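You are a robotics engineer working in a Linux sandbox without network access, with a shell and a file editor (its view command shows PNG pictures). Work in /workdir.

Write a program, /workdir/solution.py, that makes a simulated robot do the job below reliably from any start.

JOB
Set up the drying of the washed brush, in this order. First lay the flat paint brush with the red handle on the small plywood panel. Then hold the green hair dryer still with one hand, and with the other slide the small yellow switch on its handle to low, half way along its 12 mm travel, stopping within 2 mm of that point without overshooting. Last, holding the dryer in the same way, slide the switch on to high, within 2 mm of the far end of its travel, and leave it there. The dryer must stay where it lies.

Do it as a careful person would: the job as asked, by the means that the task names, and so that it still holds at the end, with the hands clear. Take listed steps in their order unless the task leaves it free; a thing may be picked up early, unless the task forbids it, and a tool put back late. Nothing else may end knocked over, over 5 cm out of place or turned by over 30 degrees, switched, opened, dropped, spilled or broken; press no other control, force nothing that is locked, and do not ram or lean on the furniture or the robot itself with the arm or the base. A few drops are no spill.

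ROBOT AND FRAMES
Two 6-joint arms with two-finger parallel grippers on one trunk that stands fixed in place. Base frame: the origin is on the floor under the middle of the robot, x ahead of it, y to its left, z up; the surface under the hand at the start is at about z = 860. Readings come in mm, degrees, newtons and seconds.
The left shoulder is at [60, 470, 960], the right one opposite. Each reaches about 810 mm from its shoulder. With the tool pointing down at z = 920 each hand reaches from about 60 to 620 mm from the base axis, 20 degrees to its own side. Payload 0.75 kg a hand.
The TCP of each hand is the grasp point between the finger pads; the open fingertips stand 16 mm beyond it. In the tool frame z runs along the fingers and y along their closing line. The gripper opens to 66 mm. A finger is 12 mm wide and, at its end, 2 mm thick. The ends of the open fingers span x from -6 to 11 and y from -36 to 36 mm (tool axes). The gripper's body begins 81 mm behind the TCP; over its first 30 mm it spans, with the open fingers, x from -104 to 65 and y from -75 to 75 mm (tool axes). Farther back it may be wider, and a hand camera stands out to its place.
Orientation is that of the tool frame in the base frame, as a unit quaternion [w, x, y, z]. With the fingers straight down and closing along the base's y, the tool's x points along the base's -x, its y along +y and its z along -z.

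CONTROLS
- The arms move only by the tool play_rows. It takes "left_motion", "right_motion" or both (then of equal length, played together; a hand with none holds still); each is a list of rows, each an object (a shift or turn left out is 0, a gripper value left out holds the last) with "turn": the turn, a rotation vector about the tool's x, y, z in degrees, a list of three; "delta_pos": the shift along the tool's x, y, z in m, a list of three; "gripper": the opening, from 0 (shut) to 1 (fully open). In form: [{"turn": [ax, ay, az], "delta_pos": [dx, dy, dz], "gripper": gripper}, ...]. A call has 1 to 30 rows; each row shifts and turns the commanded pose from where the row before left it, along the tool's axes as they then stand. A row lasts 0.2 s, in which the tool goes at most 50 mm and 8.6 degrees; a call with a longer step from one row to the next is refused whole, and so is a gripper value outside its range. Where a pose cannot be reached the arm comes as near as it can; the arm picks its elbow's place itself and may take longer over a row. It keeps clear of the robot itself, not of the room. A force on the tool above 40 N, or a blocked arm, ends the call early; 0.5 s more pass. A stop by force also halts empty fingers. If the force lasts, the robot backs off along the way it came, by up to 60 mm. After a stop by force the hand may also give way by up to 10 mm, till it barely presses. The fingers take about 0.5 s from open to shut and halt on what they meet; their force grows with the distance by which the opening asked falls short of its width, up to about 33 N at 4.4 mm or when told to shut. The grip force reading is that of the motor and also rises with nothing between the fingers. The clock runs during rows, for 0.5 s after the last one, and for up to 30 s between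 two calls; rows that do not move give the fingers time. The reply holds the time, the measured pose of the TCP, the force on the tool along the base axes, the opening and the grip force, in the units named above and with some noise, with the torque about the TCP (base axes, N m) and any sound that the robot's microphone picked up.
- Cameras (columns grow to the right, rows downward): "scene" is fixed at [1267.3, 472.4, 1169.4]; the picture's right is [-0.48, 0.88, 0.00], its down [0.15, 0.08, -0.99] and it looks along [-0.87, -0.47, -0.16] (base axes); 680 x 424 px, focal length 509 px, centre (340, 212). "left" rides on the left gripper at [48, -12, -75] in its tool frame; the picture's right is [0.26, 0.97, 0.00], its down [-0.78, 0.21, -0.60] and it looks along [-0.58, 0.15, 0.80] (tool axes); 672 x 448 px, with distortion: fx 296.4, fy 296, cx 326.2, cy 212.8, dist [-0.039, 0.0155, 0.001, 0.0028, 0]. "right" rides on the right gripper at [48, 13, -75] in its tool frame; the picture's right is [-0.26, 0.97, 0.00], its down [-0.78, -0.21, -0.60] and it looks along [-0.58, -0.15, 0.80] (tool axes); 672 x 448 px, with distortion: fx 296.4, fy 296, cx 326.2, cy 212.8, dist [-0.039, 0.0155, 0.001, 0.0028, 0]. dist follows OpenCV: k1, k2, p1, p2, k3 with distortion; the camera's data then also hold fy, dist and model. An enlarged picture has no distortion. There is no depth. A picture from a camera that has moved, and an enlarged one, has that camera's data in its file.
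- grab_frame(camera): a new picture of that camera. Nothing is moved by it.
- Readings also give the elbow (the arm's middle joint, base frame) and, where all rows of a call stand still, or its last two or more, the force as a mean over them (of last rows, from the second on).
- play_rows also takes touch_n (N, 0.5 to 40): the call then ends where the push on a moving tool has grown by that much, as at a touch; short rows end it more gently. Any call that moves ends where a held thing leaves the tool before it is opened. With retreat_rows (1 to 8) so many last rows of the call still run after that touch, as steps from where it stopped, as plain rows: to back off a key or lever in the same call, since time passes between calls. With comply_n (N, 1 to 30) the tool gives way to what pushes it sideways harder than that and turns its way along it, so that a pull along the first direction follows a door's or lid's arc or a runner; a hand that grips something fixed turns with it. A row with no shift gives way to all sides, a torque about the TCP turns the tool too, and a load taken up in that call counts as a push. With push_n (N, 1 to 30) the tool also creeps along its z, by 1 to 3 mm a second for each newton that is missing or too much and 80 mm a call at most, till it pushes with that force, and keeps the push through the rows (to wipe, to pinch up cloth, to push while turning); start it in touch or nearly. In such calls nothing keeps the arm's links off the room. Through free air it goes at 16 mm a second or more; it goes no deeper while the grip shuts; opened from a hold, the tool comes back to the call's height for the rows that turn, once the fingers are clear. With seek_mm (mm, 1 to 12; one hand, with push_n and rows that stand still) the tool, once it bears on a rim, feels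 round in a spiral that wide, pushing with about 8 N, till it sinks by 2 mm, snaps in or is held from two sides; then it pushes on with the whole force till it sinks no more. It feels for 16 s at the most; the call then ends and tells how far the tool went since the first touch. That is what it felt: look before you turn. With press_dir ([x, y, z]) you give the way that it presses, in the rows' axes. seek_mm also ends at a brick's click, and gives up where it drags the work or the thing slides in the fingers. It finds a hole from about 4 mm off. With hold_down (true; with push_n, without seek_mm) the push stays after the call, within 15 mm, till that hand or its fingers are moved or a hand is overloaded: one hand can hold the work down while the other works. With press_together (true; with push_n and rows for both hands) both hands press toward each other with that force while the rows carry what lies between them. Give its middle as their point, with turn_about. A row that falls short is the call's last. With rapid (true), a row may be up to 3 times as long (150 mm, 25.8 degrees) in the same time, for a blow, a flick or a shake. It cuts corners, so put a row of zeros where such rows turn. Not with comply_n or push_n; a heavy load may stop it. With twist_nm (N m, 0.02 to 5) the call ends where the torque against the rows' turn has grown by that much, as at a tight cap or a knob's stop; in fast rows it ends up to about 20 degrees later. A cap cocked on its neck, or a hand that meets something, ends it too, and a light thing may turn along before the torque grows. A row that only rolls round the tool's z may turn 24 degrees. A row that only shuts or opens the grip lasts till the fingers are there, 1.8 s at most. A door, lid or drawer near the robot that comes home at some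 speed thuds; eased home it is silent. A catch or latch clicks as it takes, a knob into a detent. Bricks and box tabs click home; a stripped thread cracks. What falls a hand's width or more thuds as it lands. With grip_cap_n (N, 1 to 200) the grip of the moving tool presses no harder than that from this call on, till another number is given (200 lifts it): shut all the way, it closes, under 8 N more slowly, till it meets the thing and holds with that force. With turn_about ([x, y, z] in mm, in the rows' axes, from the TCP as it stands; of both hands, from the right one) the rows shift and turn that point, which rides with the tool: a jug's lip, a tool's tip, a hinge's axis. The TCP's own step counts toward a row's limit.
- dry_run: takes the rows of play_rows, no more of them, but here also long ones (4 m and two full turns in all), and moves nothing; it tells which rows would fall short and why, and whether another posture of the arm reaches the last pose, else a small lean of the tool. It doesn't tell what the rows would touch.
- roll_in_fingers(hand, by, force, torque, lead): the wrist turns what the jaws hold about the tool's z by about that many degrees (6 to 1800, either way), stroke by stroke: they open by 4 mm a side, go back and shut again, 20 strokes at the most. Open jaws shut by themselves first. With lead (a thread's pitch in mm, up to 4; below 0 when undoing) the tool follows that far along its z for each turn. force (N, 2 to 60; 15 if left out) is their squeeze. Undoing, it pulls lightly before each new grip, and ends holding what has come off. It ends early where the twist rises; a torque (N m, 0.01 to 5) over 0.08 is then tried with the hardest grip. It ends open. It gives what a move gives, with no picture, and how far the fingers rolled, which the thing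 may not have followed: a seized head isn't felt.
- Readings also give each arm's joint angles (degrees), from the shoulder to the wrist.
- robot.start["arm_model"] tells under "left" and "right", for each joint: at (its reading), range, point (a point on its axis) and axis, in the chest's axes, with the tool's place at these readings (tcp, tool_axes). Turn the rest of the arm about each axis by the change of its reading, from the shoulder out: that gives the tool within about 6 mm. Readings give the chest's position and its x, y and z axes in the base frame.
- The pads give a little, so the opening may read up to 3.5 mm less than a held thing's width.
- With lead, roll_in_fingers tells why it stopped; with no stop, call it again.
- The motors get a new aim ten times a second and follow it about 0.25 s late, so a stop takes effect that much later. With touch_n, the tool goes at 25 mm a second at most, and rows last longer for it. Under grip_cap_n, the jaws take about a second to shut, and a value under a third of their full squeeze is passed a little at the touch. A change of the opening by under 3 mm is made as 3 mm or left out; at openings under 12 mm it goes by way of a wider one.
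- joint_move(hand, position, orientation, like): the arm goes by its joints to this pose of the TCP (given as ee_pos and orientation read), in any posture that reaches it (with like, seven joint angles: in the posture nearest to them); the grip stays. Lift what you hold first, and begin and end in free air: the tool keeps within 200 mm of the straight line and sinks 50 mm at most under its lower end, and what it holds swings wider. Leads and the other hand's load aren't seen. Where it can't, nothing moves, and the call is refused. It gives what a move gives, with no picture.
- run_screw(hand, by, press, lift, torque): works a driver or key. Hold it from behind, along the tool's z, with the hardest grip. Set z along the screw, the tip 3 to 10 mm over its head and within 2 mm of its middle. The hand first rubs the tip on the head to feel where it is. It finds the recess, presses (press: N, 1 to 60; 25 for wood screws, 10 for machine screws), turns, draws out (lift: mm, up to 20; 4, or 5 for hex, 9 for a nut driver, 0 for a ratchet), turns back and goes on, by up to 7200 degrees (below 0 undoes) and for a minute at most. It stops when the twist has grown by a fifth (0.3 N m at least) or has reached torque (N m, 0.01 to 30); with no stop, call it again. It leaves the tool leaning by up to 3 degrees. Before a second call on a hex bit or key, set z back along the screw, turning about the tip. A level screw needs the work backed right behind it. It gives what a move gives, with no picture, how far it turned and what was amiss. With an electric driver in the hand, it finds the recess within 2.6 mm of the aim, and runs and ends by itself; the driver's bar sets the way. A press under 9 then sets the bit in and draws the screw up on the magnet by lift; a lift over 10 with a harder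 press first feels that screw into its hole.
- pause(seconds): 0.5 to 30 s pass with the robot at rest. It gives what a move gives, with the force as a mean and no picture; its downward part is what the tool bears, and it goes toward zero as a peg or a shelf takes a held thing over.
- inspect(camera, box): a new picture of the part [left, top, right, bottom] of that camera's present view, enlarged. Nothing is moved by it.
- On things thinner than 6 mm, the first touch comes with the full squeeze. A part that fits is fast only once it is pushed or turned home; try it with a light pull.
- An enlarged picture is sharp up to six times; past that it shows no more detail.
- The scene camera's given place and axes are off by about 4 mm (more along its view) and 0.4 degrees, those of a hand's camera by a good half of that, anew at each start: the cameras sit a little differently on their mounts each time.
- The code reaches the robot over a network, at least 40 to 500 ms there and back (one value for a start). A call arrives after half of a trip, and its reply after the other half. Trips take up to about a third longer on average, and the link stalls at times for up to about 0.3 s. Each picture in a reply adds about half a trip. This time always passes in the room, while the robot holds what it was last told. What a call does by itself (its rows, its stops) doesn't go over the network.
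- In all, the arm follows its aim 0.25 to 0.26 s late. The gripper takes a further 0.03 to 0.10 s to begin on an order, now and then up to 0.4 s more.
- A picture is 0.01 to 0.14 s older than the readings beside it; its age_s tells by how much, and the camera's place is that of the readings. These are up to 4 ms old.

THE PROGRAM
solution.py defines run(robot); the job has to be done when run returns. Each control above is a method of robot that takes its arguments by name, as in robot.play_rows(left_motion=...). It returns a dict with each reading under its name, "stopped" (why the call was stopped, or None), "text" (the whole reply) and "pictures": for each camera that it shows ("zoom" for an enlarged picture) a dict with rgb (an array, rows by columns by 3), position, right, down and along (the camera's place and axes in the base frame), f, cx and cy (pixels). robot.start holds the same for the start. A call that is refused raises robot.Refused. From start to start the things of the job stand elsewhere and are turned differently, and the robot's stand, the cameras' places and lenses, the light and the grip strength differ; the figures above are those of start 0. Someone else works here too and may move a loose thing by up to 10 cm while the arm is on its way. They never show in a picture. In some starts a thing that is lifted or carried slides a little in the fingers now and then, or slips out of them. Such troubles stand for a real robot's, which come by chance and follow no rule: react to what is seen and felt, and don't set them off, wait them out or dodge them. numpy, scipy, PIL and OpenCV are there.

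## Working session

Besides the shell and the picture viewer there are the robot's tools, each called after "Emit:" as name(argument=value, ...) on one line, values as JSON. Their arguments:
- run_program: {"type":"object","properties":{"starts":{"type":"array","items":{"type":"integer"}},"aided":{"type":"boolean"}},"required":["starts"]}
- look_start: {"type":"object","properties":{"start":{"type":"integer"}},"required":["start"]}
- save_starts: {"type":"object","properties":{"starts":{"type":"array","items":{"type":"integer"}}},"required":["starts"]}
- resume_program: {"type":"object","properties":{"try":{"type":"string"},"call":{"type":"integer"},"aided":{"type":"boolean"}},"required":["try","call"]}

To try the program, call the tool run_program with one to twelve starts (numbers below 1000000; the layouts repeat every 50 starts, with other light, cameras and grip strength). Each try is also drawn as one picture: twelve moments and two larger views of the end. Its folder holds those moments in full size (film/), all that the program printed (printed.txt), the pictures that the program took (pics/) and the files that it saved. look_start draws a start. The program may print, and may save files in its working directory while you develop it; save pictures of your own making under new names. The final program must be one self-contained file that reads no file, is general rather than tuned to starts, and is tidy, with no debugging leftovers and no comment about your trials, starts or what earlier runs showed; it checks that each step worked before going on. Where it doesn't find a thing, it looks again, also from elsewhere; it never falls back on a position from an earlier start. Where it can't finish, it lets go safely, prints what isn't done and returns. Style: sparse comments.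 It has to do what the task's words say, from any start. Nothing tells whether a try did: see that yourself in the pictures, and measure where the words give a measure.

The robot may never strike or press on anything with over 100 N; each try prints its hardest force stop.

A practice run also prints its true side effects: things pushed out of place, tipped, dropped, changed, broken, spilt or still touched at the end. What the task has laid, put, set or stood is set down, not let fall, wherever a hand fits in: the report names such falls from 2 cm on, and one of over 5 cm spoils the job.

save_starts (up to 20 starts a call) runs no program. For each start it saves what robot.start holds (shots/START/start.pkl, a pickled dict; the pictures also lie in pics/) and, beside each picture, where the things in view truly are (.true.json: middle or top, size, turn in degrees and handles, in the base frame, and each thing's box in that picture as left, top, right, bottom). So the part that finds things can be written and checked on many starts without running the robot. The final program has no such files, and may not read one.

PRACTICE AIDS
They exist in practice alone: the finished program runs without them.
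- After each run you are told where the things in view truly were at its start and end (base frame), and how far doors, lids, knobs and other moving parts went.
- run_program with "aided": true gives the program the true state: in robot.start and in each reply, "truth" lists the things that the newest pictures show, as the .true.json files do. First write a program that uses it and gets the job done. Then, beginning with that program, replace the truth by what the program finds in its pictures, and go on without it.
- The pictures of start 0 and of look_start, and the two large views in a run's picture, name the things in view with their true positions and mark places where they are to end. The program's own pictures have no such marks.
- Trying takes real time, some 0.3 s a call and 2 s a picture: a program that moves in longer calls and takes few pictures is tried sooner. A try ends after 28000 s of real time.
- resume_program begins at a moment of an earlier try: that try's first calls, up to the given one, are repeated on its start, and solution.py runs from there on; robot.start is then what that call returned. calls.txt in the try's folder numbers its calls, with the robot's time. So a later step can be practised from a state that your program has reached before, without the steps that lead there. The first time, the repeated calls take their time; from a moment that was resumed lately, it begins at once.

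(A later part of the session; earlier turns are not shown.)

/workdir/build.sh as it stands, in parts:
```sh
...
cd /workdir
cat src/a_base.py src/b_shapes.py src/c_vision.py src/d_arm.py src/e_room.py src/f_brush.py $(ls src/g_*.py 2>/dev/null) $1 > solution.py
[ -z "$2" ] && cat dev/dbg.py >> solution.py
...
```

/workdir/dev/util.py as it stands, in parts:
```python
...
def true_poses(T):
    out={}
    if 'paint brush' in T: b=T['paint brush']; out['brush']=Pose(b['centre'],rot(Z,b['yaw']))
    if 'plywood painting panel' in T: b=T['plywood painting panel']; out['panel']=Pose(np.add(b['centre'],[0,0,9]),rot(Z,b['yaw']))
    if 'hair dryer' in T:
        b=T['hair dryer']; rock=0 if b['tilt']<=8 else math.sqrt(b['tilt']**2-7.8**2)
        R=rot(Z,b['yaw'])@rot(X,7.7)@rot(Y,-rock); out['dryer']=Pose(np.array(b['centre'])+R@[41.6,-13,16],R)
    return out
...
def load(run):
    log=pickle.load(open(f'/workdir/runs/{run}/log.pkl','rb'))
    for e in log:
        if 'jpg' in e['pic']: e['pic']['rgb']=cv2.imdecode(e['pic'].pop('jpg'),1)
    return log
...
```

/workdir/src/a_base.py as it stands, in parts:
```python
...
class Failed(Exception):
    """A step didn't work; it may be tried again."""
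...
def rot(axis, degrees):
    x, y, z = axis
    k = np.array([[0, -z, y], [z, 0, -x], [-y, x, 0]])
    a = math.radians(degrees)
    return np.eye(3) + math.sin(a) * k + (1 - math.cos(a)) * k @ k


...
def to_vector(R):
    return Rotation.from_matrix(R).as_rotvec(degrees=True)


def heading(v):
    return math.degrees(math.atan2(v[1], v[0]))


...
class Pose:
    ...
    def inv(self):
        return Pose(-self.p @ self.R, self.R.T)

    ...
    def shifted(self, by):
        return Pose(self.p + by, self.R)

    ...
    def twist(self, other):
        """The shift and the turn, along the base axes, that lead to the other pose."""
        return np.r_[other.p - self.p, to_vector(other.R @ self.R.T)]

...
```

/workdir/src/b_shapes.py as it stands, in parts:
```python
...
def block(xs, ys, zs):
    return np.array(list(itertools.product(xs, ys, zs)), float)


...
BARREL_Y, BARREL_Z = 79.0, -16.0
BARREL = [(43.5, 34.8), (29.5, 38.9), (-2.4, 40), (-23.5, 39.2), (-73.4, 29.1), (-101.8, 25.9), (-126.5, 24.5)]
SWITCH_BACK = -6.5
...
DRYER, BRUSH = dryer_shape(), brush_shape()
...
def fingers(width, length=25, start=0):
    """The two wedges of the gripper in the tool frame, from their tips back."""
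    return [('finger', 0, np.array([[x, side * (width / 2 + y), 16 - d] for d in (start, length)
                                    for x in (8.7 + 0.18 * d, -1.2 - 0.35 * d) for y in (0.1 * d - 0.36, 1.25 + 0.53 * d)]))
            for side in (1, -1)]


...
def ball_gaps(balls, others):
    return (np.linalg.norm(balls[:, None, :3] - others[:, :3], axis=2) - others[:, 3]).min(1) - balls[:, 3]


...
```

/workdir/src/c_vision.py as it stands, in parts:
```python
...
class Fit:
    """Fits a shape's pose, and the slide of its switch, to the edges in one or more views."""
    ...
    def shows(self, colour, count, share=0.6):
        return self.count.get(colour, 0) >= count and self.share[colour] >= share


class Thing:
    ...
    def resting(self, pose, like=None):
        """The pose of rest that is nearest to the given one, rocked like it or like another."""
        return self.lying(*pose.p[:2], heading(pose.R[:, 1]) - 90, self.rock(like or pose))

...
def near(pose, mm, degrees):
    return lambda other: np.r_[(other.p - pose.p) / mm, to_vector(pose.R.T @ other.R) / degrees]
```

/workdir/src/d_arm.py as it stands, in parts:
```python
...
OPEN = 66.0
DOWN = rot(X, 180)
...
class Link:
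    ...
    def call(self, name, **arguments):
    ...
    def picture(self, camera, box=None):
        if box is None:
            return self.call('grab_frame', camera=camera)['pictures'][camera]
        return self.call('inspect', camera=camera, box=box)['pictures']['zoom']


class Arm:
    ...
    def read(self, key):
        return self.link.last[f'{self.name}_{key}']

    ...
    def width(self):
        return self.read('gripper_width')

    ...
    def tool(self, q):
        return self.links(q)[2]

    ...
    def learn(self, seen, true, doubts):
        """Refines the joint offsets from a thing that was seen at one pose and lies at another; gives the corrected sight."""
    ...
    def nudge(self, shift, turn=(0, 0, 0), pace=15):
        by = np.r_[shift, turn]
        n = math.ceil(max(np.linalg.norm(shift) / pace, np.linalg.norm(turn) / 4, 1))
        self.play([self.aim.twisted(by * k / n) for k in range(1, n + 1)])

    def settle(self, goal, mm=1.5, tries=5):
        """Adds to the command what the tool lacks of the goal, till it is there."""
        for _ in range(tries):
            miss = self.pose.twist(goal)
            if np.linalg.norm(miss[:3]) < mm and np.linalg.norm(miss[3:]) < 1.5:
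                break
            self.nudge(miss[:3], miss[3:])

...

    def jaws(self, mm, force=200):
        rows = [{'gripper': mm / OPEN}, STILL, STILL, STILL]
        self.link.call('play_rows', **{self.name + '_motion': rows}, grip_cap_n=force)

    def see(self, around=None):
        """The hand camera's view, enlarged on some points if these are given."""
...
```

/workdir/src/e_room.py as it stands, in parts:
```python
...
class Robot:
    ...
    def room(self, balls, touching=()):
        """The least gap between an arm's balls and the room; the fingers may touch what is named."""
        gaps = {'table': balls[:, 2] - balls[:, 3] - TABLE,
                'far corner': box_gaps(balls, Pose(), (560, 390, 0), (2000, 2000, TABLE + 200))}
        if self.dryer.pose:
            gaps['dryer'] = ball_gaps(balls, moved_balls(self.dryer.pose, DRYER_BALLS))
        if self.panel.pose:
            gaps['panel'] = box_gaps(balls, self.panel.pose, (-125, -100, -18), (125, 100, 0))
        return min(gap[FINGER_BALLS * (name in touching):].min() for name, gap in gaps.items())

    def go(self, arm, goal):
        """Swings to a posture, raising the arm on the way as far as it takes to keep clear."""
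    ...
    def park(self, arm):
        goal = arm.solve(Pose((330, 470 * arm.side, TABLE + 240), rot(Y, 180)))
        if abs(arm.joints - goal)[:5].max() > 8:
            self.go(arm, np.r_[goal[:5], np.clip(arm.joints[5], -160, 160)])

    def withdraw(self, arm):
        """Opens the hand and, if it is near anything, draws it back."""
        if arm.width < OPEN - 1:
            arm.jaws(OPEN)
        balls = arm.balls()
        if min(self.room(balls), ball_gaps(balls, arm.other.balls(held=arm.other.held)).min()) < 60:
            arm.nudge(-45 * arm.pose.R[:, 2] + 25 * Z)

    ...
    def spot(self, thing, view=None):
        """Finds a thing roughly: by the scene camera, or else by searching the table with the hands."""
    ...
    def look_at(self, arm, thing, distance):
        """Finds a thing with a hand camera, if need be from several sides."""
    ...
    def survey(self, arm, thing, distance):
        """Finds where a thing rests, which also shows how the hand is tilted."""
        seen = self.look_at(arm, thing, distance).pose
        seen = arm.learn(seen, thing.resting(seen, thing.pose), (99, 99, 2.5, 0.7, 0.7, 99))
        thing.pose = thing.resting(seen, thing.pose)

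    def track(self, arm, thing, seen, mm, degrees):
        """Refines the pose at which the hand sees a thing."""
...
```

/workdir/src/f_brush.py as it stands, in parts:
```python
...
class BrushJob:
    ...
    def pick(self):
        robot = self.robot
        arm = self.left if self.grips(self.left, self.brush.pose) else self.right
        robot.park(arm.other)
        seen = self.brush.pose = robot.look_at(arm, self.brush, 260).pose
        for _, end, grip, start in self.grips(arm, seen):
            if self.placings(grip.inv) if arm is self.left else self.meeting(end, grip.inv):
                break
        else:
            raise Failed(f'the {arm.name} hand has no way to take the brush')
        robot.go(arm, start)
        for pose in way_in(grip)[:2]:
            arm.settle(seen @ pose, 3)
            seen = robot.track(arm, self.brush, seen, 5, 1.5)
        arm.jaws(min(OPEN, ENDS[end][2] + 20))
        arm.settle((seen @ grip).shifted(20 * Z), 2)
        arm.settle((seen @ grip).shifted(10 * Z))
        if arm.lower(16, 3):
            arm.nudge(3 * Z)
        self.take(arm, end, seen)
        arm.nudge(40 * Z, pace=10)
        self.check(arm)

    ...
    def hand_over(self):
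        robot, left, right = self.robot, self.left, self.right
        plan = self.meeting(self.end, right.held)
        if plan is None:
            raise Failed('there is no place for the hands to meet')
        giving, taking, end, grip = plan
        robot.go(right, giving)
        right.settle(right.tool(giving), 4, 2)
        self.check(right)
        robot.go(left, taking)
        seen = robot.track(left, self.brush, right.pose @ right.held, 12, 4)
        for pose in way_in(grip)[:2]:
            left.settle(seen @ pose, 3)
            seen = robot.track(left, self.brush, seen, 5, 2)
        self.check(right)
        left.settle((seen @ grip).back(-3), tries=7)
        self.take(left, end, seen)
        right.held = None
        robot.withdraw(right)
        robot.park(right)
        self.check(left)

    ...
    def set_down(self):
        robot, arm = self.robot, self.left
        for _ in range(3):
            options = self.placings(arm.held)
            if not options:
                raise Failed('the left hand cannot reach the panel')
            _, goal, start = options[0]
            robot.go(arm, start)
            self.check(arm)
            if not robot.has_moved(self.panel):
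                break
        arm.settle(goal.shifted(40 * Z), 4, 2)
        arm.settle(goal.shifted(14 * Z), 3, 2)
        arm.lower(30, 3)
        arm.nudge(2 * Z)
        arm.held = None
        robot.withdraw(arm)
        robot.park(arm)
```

```bash
cd /workdir; python3 -c "
import pickle,numpy as np
o=pickle.load(open('runs/012_start0/steps.pkl','rb'))
f=lambda v,n=1:' '.join('%5.*f'%(n,x) for x in v)
for p,e in zip(o,o[1:]): print('%-7s'%e[0],'d',f(e[3]-p[3]),'|lag',f(e[3]-e[1]),'|q',f(e[4]-e[2],2),'|F',f(e[5],0),'z %.1f'%e[6][2])
"
```

```text
down2   d   0.2  -0.5   0.1 |lag  -0.4   3.8  -5.6 |q  0.27  0.87 -0.09  0.52  0.49 -0.15 |F    10    -4     0 z 903.9
down2   d   0.1  -0.3  -1.3 |lag  -0.3   3.5  -4.9 |q  0.21  0.66  0.10  0.62  0.15 -0.28 |F    10    -2     2 z 902.6
down2   d   0.2  -0.6   0.2 |lag  -0.1   2.9  -2.7 |q  0.11  0.48 -0.12  0.66  0.46 -0.37 |F     6    -2     1 z 902.8
down2   d   0.0  -0.7  -1.0 |lag  -0.1   2.2  -1.7 |q  0.08  0.28 -0.03  0.53  0.28 -0.33 |F     6    -2     2 z 901.8
down2   d   0.7  -0.3   0.1 |lag   0.6   1.9   0.4 |q -0.00  0.06 -0.13  0.73  0.29 -0.51 |F     4    -1     5 z 901.9
down2   d   0.9  -0.4   0.1 |lag   1.5   1.5   2.5 |q  0.01 -0.10 -0.34  0.68  0.39 -0.45 |F     2     1     6 z 902.0
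down2   d  -0.5   0.1  -1.7 |lag   1.0   1.6   2.8 |q -0.01 -0.22 -0.26  0.69  0.43 -0.46 |F     3    -0     6 z 900.3
down2   d   0.3  -0.2  -0.5 |lag   1.3   1.4   4.3 |q -0.01 -0.43 -0.26  0.66  0.39 -0.44 |F     1     1     6 z 899.8
down2   d   0.3  -0.2  -3.2 |lag   1.6   1.2   3.1 |q -0.02 -0.26 -0.22  0.70  0.19 -0.51 |F     1    -1     7 z 896.6
down2   d  -0.6   0.4  -1.4 |lag   1.0   1.6   3.7 |q -0.02 -0.37 -0.24  0.74  0.45 -0.40 |F     2    -1     7 z 895.2
down2   d  -0.1   0.0  -1.2 |lag   0.9   1.6   4.5 |q  0.01 -0.54 -0.16  0.65  0.39 -0.31 |F     1    -1     7 z 894.0
down2   d  -0.1  -0.2  -2.4 |lag   0.8   1.4   4.1 |q -0.03 -0.51 -0.12  0.67  0.32 -0.38 |F     2    -1     6 z 891.6
down2   d   0.0   0.2  -2.1 |lag   0.8   1.6   4.0 |q  0.00 -0.51 -0.09  0.67  0.30 -0.35 |F     1    -0     7 z 889.5
up2     d  -0.1   0.1  -0.2 |lag   0.7   1.7   1.8 |q  0.02 -0.31  0.14  0.71 -0.13 -0.30 |F    -1     0     2 z 889.3
up2     d  -0.8   0.6  -0.6 |lag  -0.1   2.3  -0.8 |q  0.06 -0.04  0.28  0.70 -0.19 -0.39 |F    -4     3     1 z 888.7
up2     d  -1.2   0.4   0.0 |lag  -1.3   2.7  -2.8 |q  0.04  0.08  0.52  0.74 -0.28 -0.46 |F    -5     2    -2 z 888.7
up2     d  -0.9   0.4  -0.2 |lag  -2.2   3.1  -5.0 |q -0.04  0.29  0.69  0.97 -0.33 -0.82 |F    -5     2    -3 z 888.5
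up2     d   0.0   0.2   1.2 |lag  -2.2   3.3  -5.8 |q  0.00  0.52  0.49  0.87 -0.01 -0.69 |F    -7     3    -5 z 889.7
up2     d  -0.2   0.0   0.3 |lag  -2.4   3.3  -7.5 |q -0.01  0.66  0.69  0.92 -0.34 -0.77 |F    -5     3    -6 z 890.0
up2     d   0.0  -0.2   0.6 |lag  -2.4   3.1  -8.9 |q -0.05  0.92  0.60  0.95 -0.25 -0.83 |F    -4     2    -6 z 890.6
up2     d  -0.3   0.2   0.5 |lag  -2.7   3.3 -10.4 |q -0.05  1.13  0.61  0.96 -0.20 -0.84 |F    -3     1    -7 z 891.1
up2     d  -0.8   0.4   0.5 |lag  -3.5   3.7 -11.9 |q  0.01  1.22  0.78  0.83 -0.27 -0.72 |F    -1     1    -8 z 891.6
up2     d   0.4  -0.4   1.7 |lag  -3.1   3.3 -12.2 |q  0.01  1.37  0.63  0.72 -0.18 -0.42 |F    -0     0    -9 z 893.3
up2     d   0.0   0.1   1.2 |lag  -3.1   3.4 -13.0 |q -0.02  1.51  0.60  0.82 -0.12 -0.62 |F     1    -0   -10 z 894.4
up2     d   0.7  -0.3   1.3 |lag  -2.4   3.1 -13.7 |q -0.02  1.69  0.51  0.83 -0.21 -0.63 |F     2     1   -11 z 895.8
up2     d  -0.1   0.0   2.4 |lag  -2.5   3.1 -13.3 |q  0.00  1.67  0.42  0.72 -0.02 -0.41 |F     2    -0   -10 z 898.2
up2     d  -0.4  -0.1   2.1 |lag  -2.9   3.0 -13.2 |q -0.04  1.59  0.50  0.73 -0.02 -0.45 |F     2    -2   -10 z 900.3
down10  d   3.9  -1.8  -4.3 |lag   1.0   1.2   2.5 |q -0.07 -0.17 -0.25  0.72  0.39 -0.56 |F     2    -1     6 z 896.0
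down10  d  -0.3   0.2  -8.2 |lag   0.7   1.4   4.3 |q -0.09 -0.53 -0.13  0.82  0.41 -0.41 |F     1    -0     7 z 887.8
down1   d  -0.2   0.4  -1.6 |lag   0.5   1.8   3.7 |q -0.04 -0.52 -0.00  0.83  0.28 -0.39 |F     0     0     7 z 886.2
down1   d   0.1  -0.4  -1.4 |lag   0.6   1.4   3.3 |q -0.10 -0.44 -0.02  0.86  0.22 -0.47 |F     1    -1     6 z 884.8
down1   d   0.0   0.2  -1.4 |lag   0.6   1.6   2.9 |q -0.06 -0.41  0.03  0.87  0.14 -0.46 |F     0    -0     7 z 883.4
down1   d   0.2   0.0  -1.0 |lag   0.8   1.6   2.9 |q -0.05 -0.39 -0.01  0.86  0.15 -0.45 |F     1    -0     7 z 882.4
down1   d   0.1   0.0  -1.9 |lag   0.9   1.6   2.0 |q -0.03 -0.23 -0.05  0.82  0.13 -0.53 |F    -1     0     5 z 880.5
down1   d   0.3  -0.2  -0.5 |lag   1.2   1.4   2.5 |q -0.07 -0.27 -0.08  0.90  0.11 -0.61 |F    -0    -1     7 z 880.0
down1   d   0.3   0.1  -1.2 |lag   1.5   1.5   2.3 |q -0.02 -0.21 -0.11  0.88  0.07 -0.44 |F     1    -2     7 z 878.8
down1   d  -0.2   0.1  -0.3 |lag   1.3   1.6   3.0 |q -0.02 -0.33 -0.11  0.86  0.19 -0.41 |F    -0    -1     7 z 878.5
down1   d   0.0  -0.3  -1.0 |lag   1.3   1.3   3.0 |q -0.07 -0.31 -0.14  0.87  0.20 -0.47 |F     1    -1     6 z 877.5
down1   d   0.1   0.4  -1.0 |lag   1.4   1.7   3.0 |q  0.00 -0.32 -0.12  0.85  0.19 -0.40 |F     1    -1     7 z 876.5
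down1   d  -0.3  -0.1  -0.9 |lag   1.1   1.6   3.1 |q -0.02 -0.32 -0.17  0.79  0.35 -0.48 |F    -2     1     6 z 875.6
down1   d  -0.5   0.4  -1.4 |lag   0.6   2.0   2.7 |q  0.01 -0.38  0.00  0.81  0.23 -0.47 |F     3    -0     7 z 874.2
y1      d   0.0   0.1  -0.2 |lag   0.6   1.1   2.5 |q -0.13 -0.30 -0.06  0.86  0.24 -0.65 |F     1    -1     6 z 874.0
y1      d  -0.1   0.1  -0.2 |lag   0.5   0.2   2.3 |q -0.27 -0.24 -0.10  0.91  0.23 -0.83 |F     0    -2     6 z 873.8
y1      d   0.1   1.0  -0.7 |lag   0.6   0.2   1.6 |q -0.33 -0.12 -0.09  1.10  0.18 -1.02 |F     2    -2     6 z 873.1
y1      d   0.8   1.8   0.0 |lag   1.4   1.0   1.6 |q -0.08 -0.08 -0.16  0.85  0.09 -0.50 |F     2    -1     6 z 873.1
y1      d  -0.7   0.9  -1.0 |lag   0.7   0.9   0.6 |q -0.19  0.00 -0.06  1.01  0.10 -0.84 |F     3    -3     4 z 872.1
y1      d  -1.0   1.7  -1.3 |lag  -0.3   1.6  -0.7 |q -0.14 -0.04  0.30  1.05 -0.23 -0.87 |F     4    -3     4 z 870.8
y1      d   0.1   0.7   0.0 |lag  -0.2   1.3  -0.7 |q -0.16  0.04  0.17  0.97 -0.07 -0.81 |F     2    -2     2 z 870.8
y1      d  -0.1   0.1  -0.1 |lag  -0.3   0.4  -0.8 |q -0.31  0.08  0.13  1.02 -0.06 -1.00 |F     2    -3     3 z 870.7
y1      d   0.8   2.0  -0.5 |lag   0.5   1.4  -1.3 |q -0.08  0.25 -0.01  0.87 -0.02 -0.67 |F     0    -2     0 z 870.2
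y1      d   0.1   0.5  -0.1 |lag   0.6   0.9  -1.4 |q -0.21  0.33 -0.09  1.07  0.05 -0.93 |F     3    -3     3 z 870.1
y1      d   0.1   0.8  -0.1 |lag   0.7   0.7  -1.5 |q -0.24  0.36 -0.12  1.08  0.04 -0.97 |F     5    -3     3 z 870.0
y1      d  -0.5   1.2  -0.8 |lag   0.2   0.9  -2.3 |q -0.21  0.42 -0.03  1.01  0.01 -0.90 |F     5    -5     4 z 869.2
y-1     d  -0.1   0.1  -0.1 |lag   0.1   2.0  -2.4 |q -0.05  0.35  0.08  0.97 -0.06 -0.71 |F     2     1     2 z 869.1
y-1     d  -0.1  -0.1  -0.1 |lag   0.0   2.9  -2.5 |q  0.08  0.30  0.17  0.95 -0.11 -0.69 |F    -1     1     2 z 869.0
y-1     d   0.0  -0.1   0.0 |lag   0.0   3.8  -2.5 |q  0.22  0.25  0.24  0.90 -0.14 -0.52 |F    -0     2     2 z 869.0
y-1     d  -0.2  -0.7   0.0 |lag  -0.2   4.1  -2.5 |q  0.32  0.18  0.34  0.72 -0.23 -0.31 |F     2     1     2 z 869.0
y-1     d  -0.4  -1.9  -0.2 |lag  -0.6   3.2  -2.7 |q  0.16  0.19  0.37  0.78 -0.25 -0.52 |F     1     0    -1 z 868.8
y-1     d  -0.1  -0.2   0.0 |lag  -0.7   4.0  -2.7 |q  0.27  0.13  0.45  0.75 -0.29 -0.38 |F    -2     3    -2 z 868.8
y-1     d  -0.8  -1.7   0.2 |lag  -1.5   3.3  -2.5 |q  0.12  0.03  0.55  0.80 -0.25 -0.57 |F    -3     2    -2 z 869.0
y-1     d  -0.4  -0.7   0.1 |lag  -1.9   3.6  -2.4 |q  0.14 -0.06  0.65  0.79 -0.27 -0.55 |F    -6     4    -2 z 869.1
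y-1     d   0.0  -0.2   0.1 |lag  -1.9   4.4  -2.3 |q  0.26 -0.12  0.71  0.75 -0.28 -0.40 |F    -8     4    -2 z 869.2
y-1     d  -0.1  -0.8   0.0 |lag  -2.0   4.6  -2.3 |q  0.28 -0.15  0.75  0.74 -0.29 -0.37 |F    -5     4    -2 z 869.2
y-1     d  -0.5  -1.1   0.1 |lag  -2.5   4.5  -2.2 |q  0.24 -0.23  0.83  0.76 -0.29 -0.43 |F    -7     5    -2 z 869.3
y-1     d   0.0  -1.0   0.5 |lag  -2.5   4.5  -1.7 |q  0.21 -0.34  0.90  0.85 -0.35 -0.52 |F   -11     6     0 z 869.8
y-1     d   0.5  -1.0   0.3 |lag  -2.0   4.5  -1.4 |q  0.28 -0.37  0.89  0.73 -0.49 -0.26 |F   -10     6     0 z 870.1
y-1     d  -0.2  -1.0   0.2 |lag  -2.2   4.5  -1.2 |q  0.26 -0.42  0.92  0.75 -0.45 -0.41 |F    -7     4     1 z 870.3
x1      d   0.7  -0.5   0.2 |lag  -2.5   4.0  -1.0 |q  0.16 -0.46  0.92  0.77 -0.41 -0.51 |F   -12     5     0 z 870.5
x1      d   1.4  -0.5   0.3 |lag  -2.1   3.5  -0.7 |q  0.11 -0.40  0.77  0.77 -0.31 -0.55 |F   -12     5    -0 z 870.8
x1      d   1.5  -0.8   0.0 |lag  -1.6   2.7  -0.7 |q  0.03 -0.28  0.61  0.77 -0.26 -0.51 |F   -13     5    -0 z 870.8
x1      d   1.0  -0.3   0.0 |lag  -1.6   2.4  -0.7 |q -0.09 -0.29  0.64  1.03 -0.33 -0.69 |F   -14     5    -1 z 870.8
x1      d   0.2   0.0   0.1 |lag  -2.4   2.4  -0.6 |q -0.12 -0.37  0.72  0.95 -0.21 -0.66 |F   -12     4    -1 z 870.9
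x1      d   1.3   0.1   0.5 |lag  -2.1   2.5  -0.1 |q -0.09 -0.39  0.63  0.92 -0.11 -0.59 |F   -12     4     0 z 871.4
x1      d   0.3   0.1  -0.8 |lag  -2.8   2.6  -0.9 |q -0.11 -0.41  0.84  0.96 -0.30 -0.67 |F   -12     3     0 z 870.6
x1      d   0.8  -0.5   0.1 |lag  -3.0   2.1  -0.8 |q -0.21 -0.42  0.83  1.01 -0.26 -0.90 |F   -12     4    -1 z 870.7
x1      d   1.5   0.3   0.2 |lag  -2.5   2.4  -0.6 |q -0.15 -0.43  0.83  1.04 -0.36 -0.76 |F   -13     4    -1 z 870.9
x1      d   1.0  -0.1  -0.2 |lag  -2.5   2.3  -0.8 |q -0.16 -0.41  0.84  1.06 -0.40 -0.78 |F   -12     4     0 z 870.7
x1      d   0.5   0.2  -1.0 |lag  -3.0   2.5  -1.8 |q -0.11 -0.29  0.86  0.91 -0.34 -0.64 |F   -12     4     0 z 869.7
x1      d   1.6  -0.6   0.1 |lag  -2.4   1.9  -1.7 |q -0.19 -0.22  0.77  1.00 -0.40 -0.78 |F   -12     4     0 z 869.8
x-1     d   0.2   0.0   0.0 |lag  -1.2   1.9  -1.7 |q -0.12 -0.04  0.51  0.99 -0.33 -0.81 |F    -8     2     1 z 869.8
x-1     d   0.1   0.0   0.0 |lag  -0.1   1.9  -1.7 |q -0.06  0.12  0.28  0.95 -0.27 -0.72 |F    -8     2     2 z 869.8
x-1     d   0.0   0.0   0.0 |lag   0.9   1.9  -1.7 |q  0.00  0.27  0.06  0.92 -0.22 -0.63 |F    -2    -0     1 z 869.8
x-1     d  -0.2   0.1  -0.2 |lag   1.7   2.0  -1.9 |q  0.07  0.41 -0.08  0.90 -0.21 -0.55 |F     5    -1     3 z 869.6
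x-1     d  -0.9   0.1  -0.9 |lag   1.8   2.1  -2.8 |q  0.11  0.56 -0.11  0.83 -0.24 -0.47 |F     6    -1     1 z 868.7
x-1     d  -1.0   0.4  -1.1 |lag   1.8   2.5  -3.9 |q  0.15  0.78 -0.22  0.83 -0.08 -0.54 |F     7    -1     1 z 867.6
x-1     d  -1.1   0.4  -0.7 |lag   1.7   2.9  -4.6 |q  0.23  0.87 -0.20  0.75 -0.10 -0.42 |F     8    -3     1 z 866.9
x-1     d  -1.6   0.6  -1.4 |lag   1.1   3.5  -6.0 |q  0.30  1.06 -0.21  0.65  0.06 -0.16 |F    10    -3     1 z 865.5
x-1     d  -1.2   0.1  -0.9 |lag   0.9   3.6  -6.9 |q  0.24  1.15 -0.13  0.87 -0.04 -0.51 |F    10    -3     0 z 864.6
x-1     d  -1.3   0.1  -1.4 |lag   0.6   3.7  -8.3 |q  0.26  1.31 -0.04  0.83 -0.18 -0.48 |F    11    -3    -1 z 863.2
x-1     d  -0.5   0.2  -0.4 |lag   1.1   3.9  -8.7 |q  0.29  1.49 -0.22  0.89 -0.03 -0.49 |F    12    -4    -2 z 862.8
x-1     d  -1.4   0.2  -0.7 |lag   0.7   4.1  -9.4 |q  0.33  1.55 -0.16  0.79 -0.05 -0.27 |F    15    -5    -4 z 862.0
x-1     d  -1.6   0.3   0.0 |lag   0.1   4.4  -9.4 |q  0.30  1.51 -0.13  0.86  0.11 -0.34 |F    14    -4    -3 z 862.0
x-1     d  -2.0  -0.5  -0.2 |lag  -0.9   3.9  -9.6 |q  0.16  1.43  0.05  0.93  0.05 -0.66 |F    15    -4    -4 z 861.8
press   d  -0.1  -0.1   0.0 |lag  -1.0   3.8  -7.6 |q  0.11  1.15  0.01  0.98  0.27 -0.71 |F    12    -4     0 z 861.8
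press   d   0.0   0.0  -0.1 |lag  -1.0   3.8  -5.7 |q  0.08  0.89 -0.05  1.02  0.49 -0.72 |F    11    -4     2 z 861.7
press   d   1.6  -0.8   0.3 |lag   0.6   3.0  -3.4 |q  0.15  0.65 -0.18  0.82  0.27 -0.52 |F     7    -2     2 z 862.1
press   d   0.1  -0.2  -0.3 |lag   0.7   2.8  -1.7 |q  0.16  0.41 -0.22  0.70  0.39 -0.40 |F     7    -2     7 z 861.8
press   d   0.0  -0.1  -0.1 |lag   0.7   2.7   0.2 |q  0.16  0.08 -0.16  0.66  0.40 -0.37 |F     6    -3    10 z 861.7
press   d   0.1   0.0  -0.1 |lag   0.8   2.7   2.1 |q  0.14 -0.18 -0.21  0.69  0.59 -0.25 |F     3    -1    14 z 861.6
press   d   0.0   0.0   0.0 |lag   0.8   2.7   4.1 |q  0.16 -0.53 -0.15  0.64  0.61 -0.20 |F     1    -2    16 z 861.6
press   d   0.1  -0.2   0.2 |lag   0.9   2.5   6.3 |q  0.11 -0.81 -0.25  0.67  0.90 -0.22 |F    -2     1    19 z 861.8
press   d   0.1   0.0  -0.1 |lag   1.0   2.5   8.2 |q  0.09 -1.06 -0.31  0.69  1.12 -0.22 |F    -6     0    24 z 861.7
press   d   0.0  -0.1   0.0 |lag   1.0   2.4  10.2 |q  0.09 -1.41 -0.25  0.65  1.14 -0.18 |F    -6    -0    26 z 861.7
press   d   0.0   0.0  -0.1 |lag   1.0   2.4  12.1 |q  0.06 -1.69 -0.28  0.68  1.36 -0.19 |F    -9     1    29 z 861.6
release d   0.0   0.0   0.0 |lag   1.0   2.4  10.1 |q  0.06 -1.44 -0.15  0.76  0.99 -0.30 |F    -9     3    26 z 861.6
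release d  -0.1   0.1   0.1 |lag   0.9   2.5   8.2 |q  0.07 -1.23  0.00  0.84  0.63 -0.39 |F    -7     1    22 z 861.7
release d  -0.1   0.0   0.1 |lag   0.8   2.5   6.3 |q  0.07 -1.02  0.15  0.92  0.27 -0.50 |F    -7     2    16 z 861.8
release d   0.0   0.1   0.1 |lag   0.8   2.6   4.4 |q  0.08 -0.80  0.29  0.99 -0.09 -0.58 |F    -7     1    14 z 861.9
release d  -0.2   0.1   0.2 |lag   0.6   2.7   2.6 |q  0.09 -0.62  0.47  1.04 -0.45 -0.53 |F    -5     2     6 z 862.1
release d  -0.1   0.1   0.1 |lag   0.5   2.8   0.7 |q  0.06 -0.35  0.52  1.18 -0.60 -0.68 |F    -4     1     3 z 862.2
release d  -0.6   0.3   0.0 |lag  -0.1   3.1  -1.3 |q  0.14 -0.09  0.54  0.97 -0.59 -0.59 |F    -6     2     0 z 862.2
release d  -1.4   0.6  -0.2 |lag  -1.5   3.7  -3.5 |q  0.14  0.08  0.75  0.95 -0.60 -0.70 |F    -8     3    -1 z 862.0
release d  -1.0   0.5   0.1 |lag  -2.5   4.2  -5.4 |q  0.13  0.35  0.72  0.94 -0.32 -0.70 |F    -9     3    -3 z 862.1
release d  -0.4   0.2   0.3 |lag  -2.9   4.4  -7.1 |q  0.10  0.54  0.83  1.07 -0.46 -0.84 |F    -5     3    -5 z 862.3
release d  -0.4   0.1   0.2 |lag  -3.3   4.5  -8.9 |q  0.12  0.72  0.97  1.04 -0.68 -0.84 |F    -4     2    -5 z 862.5
release d  -0.6   0.1  -0.3 |lag  -3.9   4.6 -11.2 |q  0.04  1.07  0.96  1.16 -0.59 -1.00 |F    -2     1    -7 z 862.2
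release d   0.4  -0.1   1.6 |lag  -3.5   4.5 -11.6 |q  0.10  1.21  0.82  1.01 -0.51 -0.61 |F    -3     0    -8 z 863.8
release d  -0.2   0.3   0.6 |lag  -3.7   4.8 -13.0 |q  0.18  1.40  0.83  0.86 -0.52 -0.43 |F    -1     0    -8 z 864.4
release d   0.1  -0.1   1.4 |lag  -3.6   4.7 -13.6 |q  0.15  1.60  0.65  0.86 -0.28 -0.56 |F     1     1   -10 z 865.8
release d  -0.3   0.1   1.5 |lag  -3.9   4.8 -14.1 |q  0.15  1.59  0.78  0.86 -0.40 -0.45 |F     1    -1   -11 z 867.3
up      d   1.3  -1.0  49.0 |lag  -2.6   3.8 -15.1 |q  0.01  1.61  0.89  0.93 -0.47 -0.76 |F     2    -0    -9 z 916.4
```

```bash
cd /workdir; python3 - <<'E'
s=open('src/d_arm.py').read()
a=s.index("    def settle(self"); b=s.index("    def jaws(self")
s=s[:a]+'''    def settle(self, goal, mm=1.5, tries=15):
        """Adds to the command what the tool lacks of the goal, less of it from afar, till it is there."""
        for _ in range(tries):
            miss = self.pose.twist(goal)
            far = np.linalg.norm(miss[:3])
            if far < mm and np.linalg.norm(miss[3:]) < 2:
                return
            miss *= 0.7 if far > 4 * mm else 1
            self.nudge(miss[:3], miss[3:])
        if np.linalg.norm(self.pose.p - goal.p) > mm + 3:
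            raise Failed(f'the {self.name} hand does not get to its place')

    def lower(self, goal, force, beyond):
        """Comes down from some way above the goal till the push has grown by the force; tells whether it did."""
        free, before = [], self.pose.p[2]
        for _ in range(50):
            miss, push = self.pose.twist(goal), self.read('force')[2]
            moving, before = before - self.pose.p[2] > 1, self.pose.p[2]
            if moving:
                free.append(push)
            if push > 28 or (miss[2] > -14 and free and push > np.median(free[-4:]) + force):
                return True
            if miss[2] > beyond:
                break
            miss *= 0.6 * moving * np.array([1, 1, 0, 1, 1, 1])
            self.nudge(miss[:3] - np.clip((before - goal.p[2] - 6) / 3, 2, 8) * Z, miss[3:])
        return False

'''+s[b:]
open('src/d_arm.py','w').write(s)
s=open('src/f_brush.py').read()
s=s.replace('''        arm.settle((seen @ grip).shifted(20 * Z), 2)
        arm.settle((seen @ grip).shifted(10 * Z))
        if arm.lower(16, 3):
            arm.nudge(3 * Z)
''','''        arm.settle((seen @ grip).shifted(28 * Z), 2.5)
        if arm.lower(seen @ grip, 6, 6):
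            arm.nudge(6 * Z)
''')
s=s.replace("        right.settle(right.tool(giving), 4, 2)\n","        right.settle(right.tool(giving), 5)\n")
s=s.replace("left.settle((seen @ grip).back(-3), tries=7)","left.settle((seen @ grip).back(-2))")
s=s.replace('''        arm.settle(goal.shifted(40 * Z), 4, 2)
        arm.settle(goal.shifted(14 * Z), 3, 2)
        arm.lower(30, 3)
        arm.nudge(2 * Z)
''','''        arm.settle(goal.shifted(40 * Z), 5)
        arm.lower(goal, 6, 15)
        arm.nudge(4 * Z)
''')
open('src/f_brush.py','w').write(s)
s=open('src/e_room.py').read()
s=s.replace("(125, 100, 0))","(125, 100, 17))")
open('src/e_room.py','w').write(s)
E
cat > src/g_switch.py <<'E'
# ---------------------------------------------------------------- the switch

LOW, HIGH = 6.0, 12.0
TIP_HEIGHT = 2.8


class Hold:
    """A way to hold the dryer: the tool in its frame, and the width that the fingers pinch (0 if they press down, shut)."""

    def __init__(self, cost, tool, width):
        self.cost, self.tool, self.width = cost, tool, width

    def way_in(self, dryer):
        pose = dryer @ self.tool
        if self.width:
            return [pose.back(90), pose.back(40), pose]
        return [pose.back(60).shifted(45 * Z), pose.shifted(40 * Z), pose]


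def holds(arm, dryer):
    for facing, lean, roll in itertools.product((0, 180), range(-20, 71, 10), range(-45, 46, 15)):
        R = rot(X, roll) @ rot(Y, -lean) @ rot(Z, facing) @ DOWN
        yield Hold(abs(lean - 30) / 40 + abs(roll) / 40 + facing / 180, Pose((-104, BARREL_Y, BARREL_Z) - R @ (3.7, 0, 5), R), 51.5)
    for facing, lean, roll in itertools.product((90, -90), range(10, 61, 10), (-16, -8, 0, 8, 16)):
        R = rot(Y, roll) @ rot(X, lean) @ rot(Z, facing) @ DOWN
        yield Hold(1 + abs(lean - 35) / 40 + abs(roll) / 15, Pose((0, -70, BARREL_Z) - R @ (3.7, 0, 6), R), 38)
    firm = (-110, -30) if dryer.R[2, 0] > 0.07 else (-20, 25)  # where a press doesn't rock it
    for x in (26, 10, -12, -35, -60, -85, -118):
        top = dryer((x, BARREL_Y, BARREL_Z)) + Z * np.interp(x, *np.transpose(BARREL[::-1]))
        rocks = max(firm[0] - x, x - firm[1], 0)
        for aside, lean, facing in itertools.product((-50, -25, 0, 25, 50), (20, 35, 50, 60, 68, 75), range(0, 360, 90)):
            R = rot(Z, heading(top - arm.shoulder) + aside) @ rot(Y, -lean) @ rot(Z, facing) @ DOWN
            low = min(fingers(0, 0)[0][2] @ R.T, key=lambda point: point[2])
            tip = np.r_[(R @ (3.7, 0, 16))[:2], low[2]]
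            yield Hold(7 + min(rocks / 5, 6) + lean / 50 + (facing > 0), dryer.inv @ Pose(top - tip, R), 0)


class Push:
    """A way to push the switch with the shut fingers: their turn in the dryer's frame, and the point of them that leads."""

    def __init__(self, facing, forward, aside):
        self.R = rot(X, -forward) @ rot(Y, aside) @ rot(Z, 90 + facing) @ DOWN
        tip, above = (np.vstack([points for _, _, points in fingers(0, d, d)]) @ self.R.T for d in (0, 4))
        self.overhang = (above[:, 1].max() - tip[:, 1].max()) / 4
        self.lead = np.array([tip[:, 0].mean(), max(tip[:, 1].max(), above[:, 1].max()), tip[:, 2].min()]) @ self.R
        self.cost = (facing / 60) ** 2 + abs(forward + 5) / 25 + abs(aside) / 20 + 6 * max(0, self.overhang - 0.2)

    def at(self, dryer, y, z=TIP_HEIGHT):
        return dryer @ Pose((0, y, z) - self.R @ self.lead, self.R)

    def way_in(self, dryer):
        start = self.at(dryer, SWITCH_BACK - 7)
        return [start.back(95), start.back(40), start, self.at(dryer, SWITCH_BACK + HIGH)]


class SwitchJob:
    def __init__(self, robot):
        self.robot, self.dryer = robot, robot.dryer
        self.holder = self.slider = self.hold = self.push = self.seen = None
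        self.slide, self.was_low = 0.0, False

    def run(self):
        for _ in range(5):
            try:
                self.plan()
                self.take_hold()
                self.reach_switch()
                if not self.was_low:
                    self.set_low()
                self.set_high()
                return
            except Failed as trouble:
                print(f'Switch: {trouble}.')
            finally:
                self.let_go()
        raise Failed('the switch could not be set')

    def let_go(self):
        if self.slider:
            self.robot.withdraw(self.slider, opening=False)
            self.robot.withdraw(self.holder, opening=self.hold.width > 0)
            for arm in (self.slider, self.holder):
                self.robot.park(arm)
                arm.jaws(OPEN)
        self.holder = self.slider = None

    def plan(self):
        """Looks at the dryer with both hands, so that they agree on its place, and shares out the work."""
        robot, dryer = self.robot, self.dryer
        robot.spot(dryer)
        robot.park(robot.left)
        robot.survey(robot.right, dryer, 280)
        robot.park(robot.right)
        known, seen = dryer.pose, robot.look_at(robot.left, dryer, 300).pose
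        if not np.less(seen.gap(known), (40, 10)).all():
            raise Failed('the dryer has been moved')
        robot.left.learn(seen, known, (2, 2, 2, 0.8, 0.8, 0.8))
        dryer.pose = known
        options = [option for arm in (robot.left, robot.right) for option in self.pairs(arm)]
        if not options:
            raise Failed('the two hands cannot both reach the dryer')
        _, self.holder, self.hold, self.push = min(options, key=lambda option: option[0])
        self.slider = self.holder.other

    def feasible(self, arm, ways, width):
        for way in ways:
            postures = arm.postures(way.way_in(self.dryer.pose))
            if postures:
                balls = [arm.balls(q, width(way)) for q in postures]
                gap = min(self.robot.room(each, ('dryer',)) for each in balls)
                if gap > 5:
                    yield way.cost + max(map(arm.strain, postures)) + max(0, 20 - gap) / 5, way, balls

    def pairs(self, holder):
        pushes = (Push(*angles) for angles in itertools.product(range(-90, 91, 15), range(-35, 26, 10), range(-32, 33, 8)))
        pushes = self.feasible(holder.other, (push for push in pushes if push.overhang < 0.65), lambda _: 0)
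        pushes = sorted(pushes, key=lambda option: option[0])[:150]
        grips = self.feasible(holder, holds(holder, self.dryer.pose), lambda hold: hold.width and OPEN)
        if pushes:
            swept = np.vstack([np.vstack(balls) for _, _, balls in pushes])
            for cost, hold, balls in sorted(grips, key=lambda option: option[0])[:120]:
                apart = ball_gaps(swept, balls[-1]).reshape(len(pushes), -1).min(1)
                costs = cost + np.array([option[0] for option in pushes]) + np.maximum(0, 40 - apart) / 6 + 1e3 * (apart < 15)
                if costs.min() < 1e3:
                    yield costs.min(), holder, hold, pushes[costs.argmin()][1]

    def take_hold(self):
        robot, arm, hold = self.robot, self.holder, self.hold
        robot.park(self.slider)
        seen = self.dryer.pose
        robot.go(arm, arm.postures(hold.way_in(seen))[0])
        seen = robot.track(arm, self.dryer, seen, 8, 2)
        arm.settle(hold.way_in(seen)[1], 3)
        seen = robot.track(arm, self.dryer, seen, 4, 1)
        if hold.width:
            arm.settle(seen @ hold.tool, 1.2)
            arm.jaws(0, 16)
            if abs(arm.width - hold.width) > 5:
                raise Failed('the fingers have missed the dryer')
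        else:
            arm.jaws(0)
            arm.settle(hold.way_in(seen)[1], 2)
            if not arm.lower(seen @ hold.tool, 7, 22):
                raise Failed('the fingers do not bear on the dryer')

    def reach_switch(self):
        robot, arm = self.robot, self.slider
        self.seen = self.dryer.pose
        arm.jaws(0)
        robot.go(arm, arm.postures(self.push.way_in(self.seen))[0])
        self.seen = robot.track(arm, self.dryer, self.seen, 8, 2)
        self.watch(7)
        for back, mm in ((40, 3), (12, 1.5), (0, 1)):
            arm.settle(self.push.at(self.seen, SWITCH_BACK + self.slide - 7).back(back), mm, 25)
            self.watch(4)

    def watch(self, reach):
        """Measures the dryer's pose and the switch's travel in an enlarged picture."""
        view = self.slider.see(self.seen(block((-22, 22), (-14, 28), (0,))))
        fit = Fit([view], DRYER, self.seen, near(self.seen, 4, 1), (reach, reach / 2, 1, 0.5), self.slide)
        if not (fit.shows('yellow', 12) and fit.shows('plate', 12, 0.5) and -1 < fit.slide < HIGH + 1):
            raise Failed('the switch is not in sight')
        self.seen, self.slide = fit.pose, fit.slide

    def tip(self):
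        return self.seen.inv(self.slider.pose(self.push.lead))

    def steer(self, forward, R):
        """One step along the slide that also corrects the tip's height and side and the tool's turn."""
        x, _, z = self.tip()
        self.slider.nudge(self.seen.R @ (-0.7 * x, forward, 0.7 * (TIP_HEIGHT - z)), 0.7 * to_vector(R @ self.slider.pose.R.T))

    def push_to(self, least):
        arm, R, start = self.slider, self.slider.pose.R, self.seen
        pictured = arm.pose(self.push.lead)
        for _ in range(160):
            x, y, z = self.tip()
            gap = SWITCH_BACK + self.slide - y
            on_line = abs(x) < 2 and abs(z - TIP_HEIGHT) < 1.3
            self.steer(np.clip(gap / 3, 0.6, 1.5) * on_line, R)
            if np.linalg.norm(arm.pose(self.push.lead) - pictured) > max(0.4, gap / 2):
                self.slide += max(0, self.tip()[1] - y - max(gap, 0))
                self.watch(3)
                pictured = arm.pose(self.push.lead)
                if self.slide >= least:
                    return self.back_off(R)
                if self.seen.gap(start)[0] > 10 or self.tip()[1] > SWITCH_BACK + self.slide + 4:
                    break
        self.back_off(R)
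        raise Failed('the switch does not follow the finger')

    def back_off(self, R):
        for _ in range(20):
            if self.tip()[1] < SWITCH_BACK + self.slide - 3:
                break
            self.steer(-3, R)
        self.robot.link.call('pause', seconds=2.5)
        self.watch(3)

    def set_low(self):
        for _ in range(3):
            if self.slide < LOW - 1.4:
                self.push_to(LOW - 1)
        if self.slide < LOW - 1.8:
            raise Failed('the switch does not stay at low')
        if self.slide > LOW + 2:
            print(f'Not done: the switch went past low, to {self.slide:.1f} mm.')
        self.was_low = True

    def set_high(self):
        for _ in range(3):
            if self.slide < HIGH - 1.2:
                self.push_to(HIGH - 0.7)
        if self.slide < HIGH - 1.8:
            raise Failed('the switch does not stay at high')


E
python3 - <<'E'
s=open('/workdir/src/e_room.py').read()
s=s.replace('''    def withdraw(self, arm):
        """Opens the hand and, if it is near anything, draws it back."""
        if arm.width < OPEN - 1:
''','''    def withdraw(self, arm, opening=True):
        """Opens the hand and, if it is near anything, draws it back."""
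        if opening and arm.width < OPEN - 1:
''')
open('/workdir/src/e_room.py','w').write(s)
E
cat > /tmp/plan2.py <<'E'
exec(open('/workdir/dev/util.py').read())
for f in ('d_arm','e_room','f_brush','g_switch'): exec(open(f'/workdir/src/{f}.py').read())
class Fake:
    def __init__(s,st): s.start=pickle.load(open(f'/workdir/shots/{st}/start.pkl','rb'))
def world(st):
    r=Robot(Fake(st)); T={x['name']:x for x in json.load(open(f'/workdir/shots/{st}/pics/000_scene.true.json'))['things']}; tp=true_poses(T)
    for t in (r.brush,r.panel,r.dryer): t.pose=t.resting(tp[t.name])
    return r
def plan(r):
    j=SwitchJob(r); o=[x for a in (r.left,r.right) for x in j.pairs(a)]
    if not o: return 'NONE'
    c,h,hold,push=min(o,key=lambda x:x[0]); D=r.dryer.pose
    qh=h.postures(hold.way_in(D))[-1]; qs=h.other.postures(push.way_in(D))[2]
    return '%.1f %s w%d hc %.1f at %s z %s q %s | push c %.1f oh %.2f x %s z %s q %s apart %.0f'%(c,h.name,hold.width,hold.cost,hold.tool.p.round(),hold.tool.R[:,2].round(1),qh.round(),push.cost,push.overhang,push.R[:,0].round(1),push.R[:,2].round(1),qs.round(),ball_gaps(h.balls(qh,hold.width and 66),h.other.balls(qs,0)).min())
if __name__=='__main__':
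  for st in range(20):
    r=world(st); t=time.time(); print(st,plan(r),'%.1fs'%(time.time()-t))
E
python3 /tmp/plan2.py
```

```text
0 2.2 right w51 hc 1.4 at [-107.   80.  -11.] z [-0.2 -0.3 -1. ] q [35. 37. 66.  8. 69. -6.] | push c 0.8 oh -0.26 x [0.  0.9 0.4] z [ 0.   0.4 -0.9] q [-67.  42.  59.  12.  48. 157.] apart 61 5.1s
1 18.8 left w0 hc 15.5 at [-128.   74.   23.] z [ 0.7  0.6 -0.4] q [-46.  66.  30.  -0.   8.   0.] | push c 0.0 oh 0.09 x [0.  1.  0.1] z [ 0.   0.1 -1. ] q [  31.   25.   82.   -8.   62. -146.] apart 59 0.7s
2 2.2 left w51 hc 0.4 at [-110.   80.  -14.] z [ 0.5 -0.2 -0.8] q [ -45.   39.   74.  -28.   35. -147.] | push c 0.0 oh 0.09 x [0.  1.  0.1] z [ 0.   0.1 -1. ] q [  46.   20.   91.  -13.   60. -158.] apart 80 4.0s
3 1.9 left w51 hc 0.0 at [-110.   79.  -14.] z [ 0.5 -0.  -0.9] q [-66.  56.  40.  30.  57. 140.] | push c 0.0 oh 0.09 x [0.  1.  0.1] z [ 0.   0.1 -1. ] q [ 30.   9. 107.  -3.  48. 156.] apart 72 3.0s
4 7.8 left w38 hc 1.1 at [ -0. -77. -14.] z [ 0.   0.6 -0.8] q [-69.  31.  94.  66.  26.  82.] | push c 2.5 oh 0.28 x [ 0.   1.  -0.1] z [-0.5 -0.1 -0.8] q [  51.   20.   92.    2.   43. -103.] apart 31 5.4s
5 14.6 left w0 hc 9.4 at [25. 90. 30.] z [-0.8 -0.5 -0.3] q [-56.  62.  34.  -1.  17. -89.] | push c 3.6 oh 0.47 x [ 0.   1.  -0.3] z [ 0.4 -0.2 -0.9] q [19. 44. 51. 22. 71. 12.] apart 52 0.3s
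6 12.8 left w0 hc 7.9 at [38. 90. 36.] z [-0.6 -0.3 -0.8] q [ -43.   40.   56.  -21.   55. -141.] | push c 4.9 oh 0.54 x [ 0.2  0.9 -0.3] z [ 0.5 -0.4 -0.8] q [33. 51. 42. 22. 57. 36.] apart 52 0.5s
7 1.9 left w51 hc 0.0 at [-110.   79.  -14.] z [ 0.5 -0.  -0.9] q [-64.  36.  79.  43.  49. 113.] | push c 0.0 oh 0.09 x [0.  1.  0.1] z [ 0.   0.1 -1. ] q [ 40.  26.  81.  -1.  57. 149.] apart 72 3.4s
8 2.1 left w51 hc 0.0 at [-110.   79.  -14.] z [ 0.5 -0.  -0.9] q [-54.  31.  87.  42.  38. 122.] | push c 0.0 oh 0.09 x [0.  1.  0.1] z [ 0.   0.1 -1. ] q [ 41.  44.  50.  -2.  71. 154.] apart 72 3.2s
9 7.8 left w38 hc 1.1 at [ -0. -77. -14.] z [ 0.   0.6 -0.8] q [-67.  59.  41.  41.  47. 110.] | push c 2.5 oh 0.28 x [ 0.   1.  -0.1] z [-0.5 -0.1 -0.8] q [  33.   21.   92.   16.   48. -136.] apart 31 1.6s
10 1.5 left w51 hc 0.2 at [-110.   79.  -15.] z [ 0.6 -0.  -0.8] q [-57.  50.  51.  40.  65. 116.] | push c 1.2 oh -0.04 x [0.  1.  0.3] z [ 0.3  0.2 -0.9] q [ 32.  47.  48.  10.  59. 125.] apart 64 2.6s
11 1.7 left w51 hc 0.4 at [-110.   80.  -14.] z [ 0.5 -0.2 -0.8] q [-65.  41.  63.  32.  75.  74.] | push c 1.3 oh 0.21 x [-0.2  1.  -0. ] z [ 0.4  0.1 -0.9] q [42. 49. 44.  8. 61. 86.] apart 58 2.4s
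12 3.4 right w51 hc 1.4 at [-107.   80.  -11.] z [-0.2 -0.3 -1. ] q [27. 37. 65. -0. 66. 38.] | push c 2.0 oh -0.32 x [0.  0.8 0.6] z [-0.3  0.6 -0.8] q [ -47.   49.   51.  -31.   43. -118.] apart 93 2.3s
13 3.6 right w51 hc 1.0 at [-107.   79.  -10.] z [-0.2 -0.  -1. ] q [40. 51. 40. -8. 80.  1.] | push c 1.2 oh -0.22 x [0.  0.9 0.4] z [-0.1  0.4 -0.9] q [-64.  43.  57.  19.  51. 156.] apart 60 5.2s
14 1.2 left w51 hc 0.4 at [-110.   78.  -14.] z [ 0.5  0.2 -0.8] q [-43.  51.  47. -28.  55. -91.] | push c 0.0 oh 0.09 x [0.  1.  0.1] z [ 0.   0.1 -1. ] q [ 58.  26.  80. -13.  72. -93.] apart 64 5.1s
15 5.3 left w51 hc 1.9 at [-108.   83.  -12.] z [ 0.  -0.7 -0.7] q [-67.  52.  44.  25.  55.  46.] | push c 1.2 oh 0.12 x [0.  1.  0.1] z [ 0.4  0.1 -0.9] q [32. 43. 55. 23. 67. 60.] apart 65 2.3s
16 0.4 left w51 hc 0.2 at [-110.   79.  -15.] z [ 0.6 -0.  -0.8] q [-59.  37.  75.  26.  31. 154.] | push c 0.2 oh 0.22 x [-0.3  1.   0.1] z [ 0.   0.1 -1. ] q [ 37.  14. 100.   1.  53. 159.] apart 95 2.6s
17 2.5 left w51 hc 0.2 at [-109.   79.  -13.] z [ 0.3 -0.  -0.9] q [-55.  28.  88.  26.  42. 144.] | push c 0.2 oh 0.22 x [-0.3  1.   0.1] z [ 0.   0.1 -1. ] q [ 47.  30.  74.  -7.  62. 158.] apart 68 4.1s
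18 2.7 left w51 hc 0.2 at [-109.   79.  -13.] z [ 0.3 -0.  -0.9] q [ -36.   35.   76.  -24.   47. -114.] | push c 0.4 oh -0.08 x [0.  1.  0.3] z [ 0.   0.3 -1. ] q [  62.   40.   60.  -25.   77. -117.] apart 67 4.9s
19 1.3 right w51 hc 0.9 at [-109.   80.  -12.] z [ 0.2 -0.3 -1. ] q [31. 39. 62. 11. 86. 22.] | push c 0.4 oh -0.08 x [0.  1.  0.3] z [ 0.   0.3 -1. ] q [ -59.   44.   51.  -10.   64. -153.] apart 69 4.7s
```

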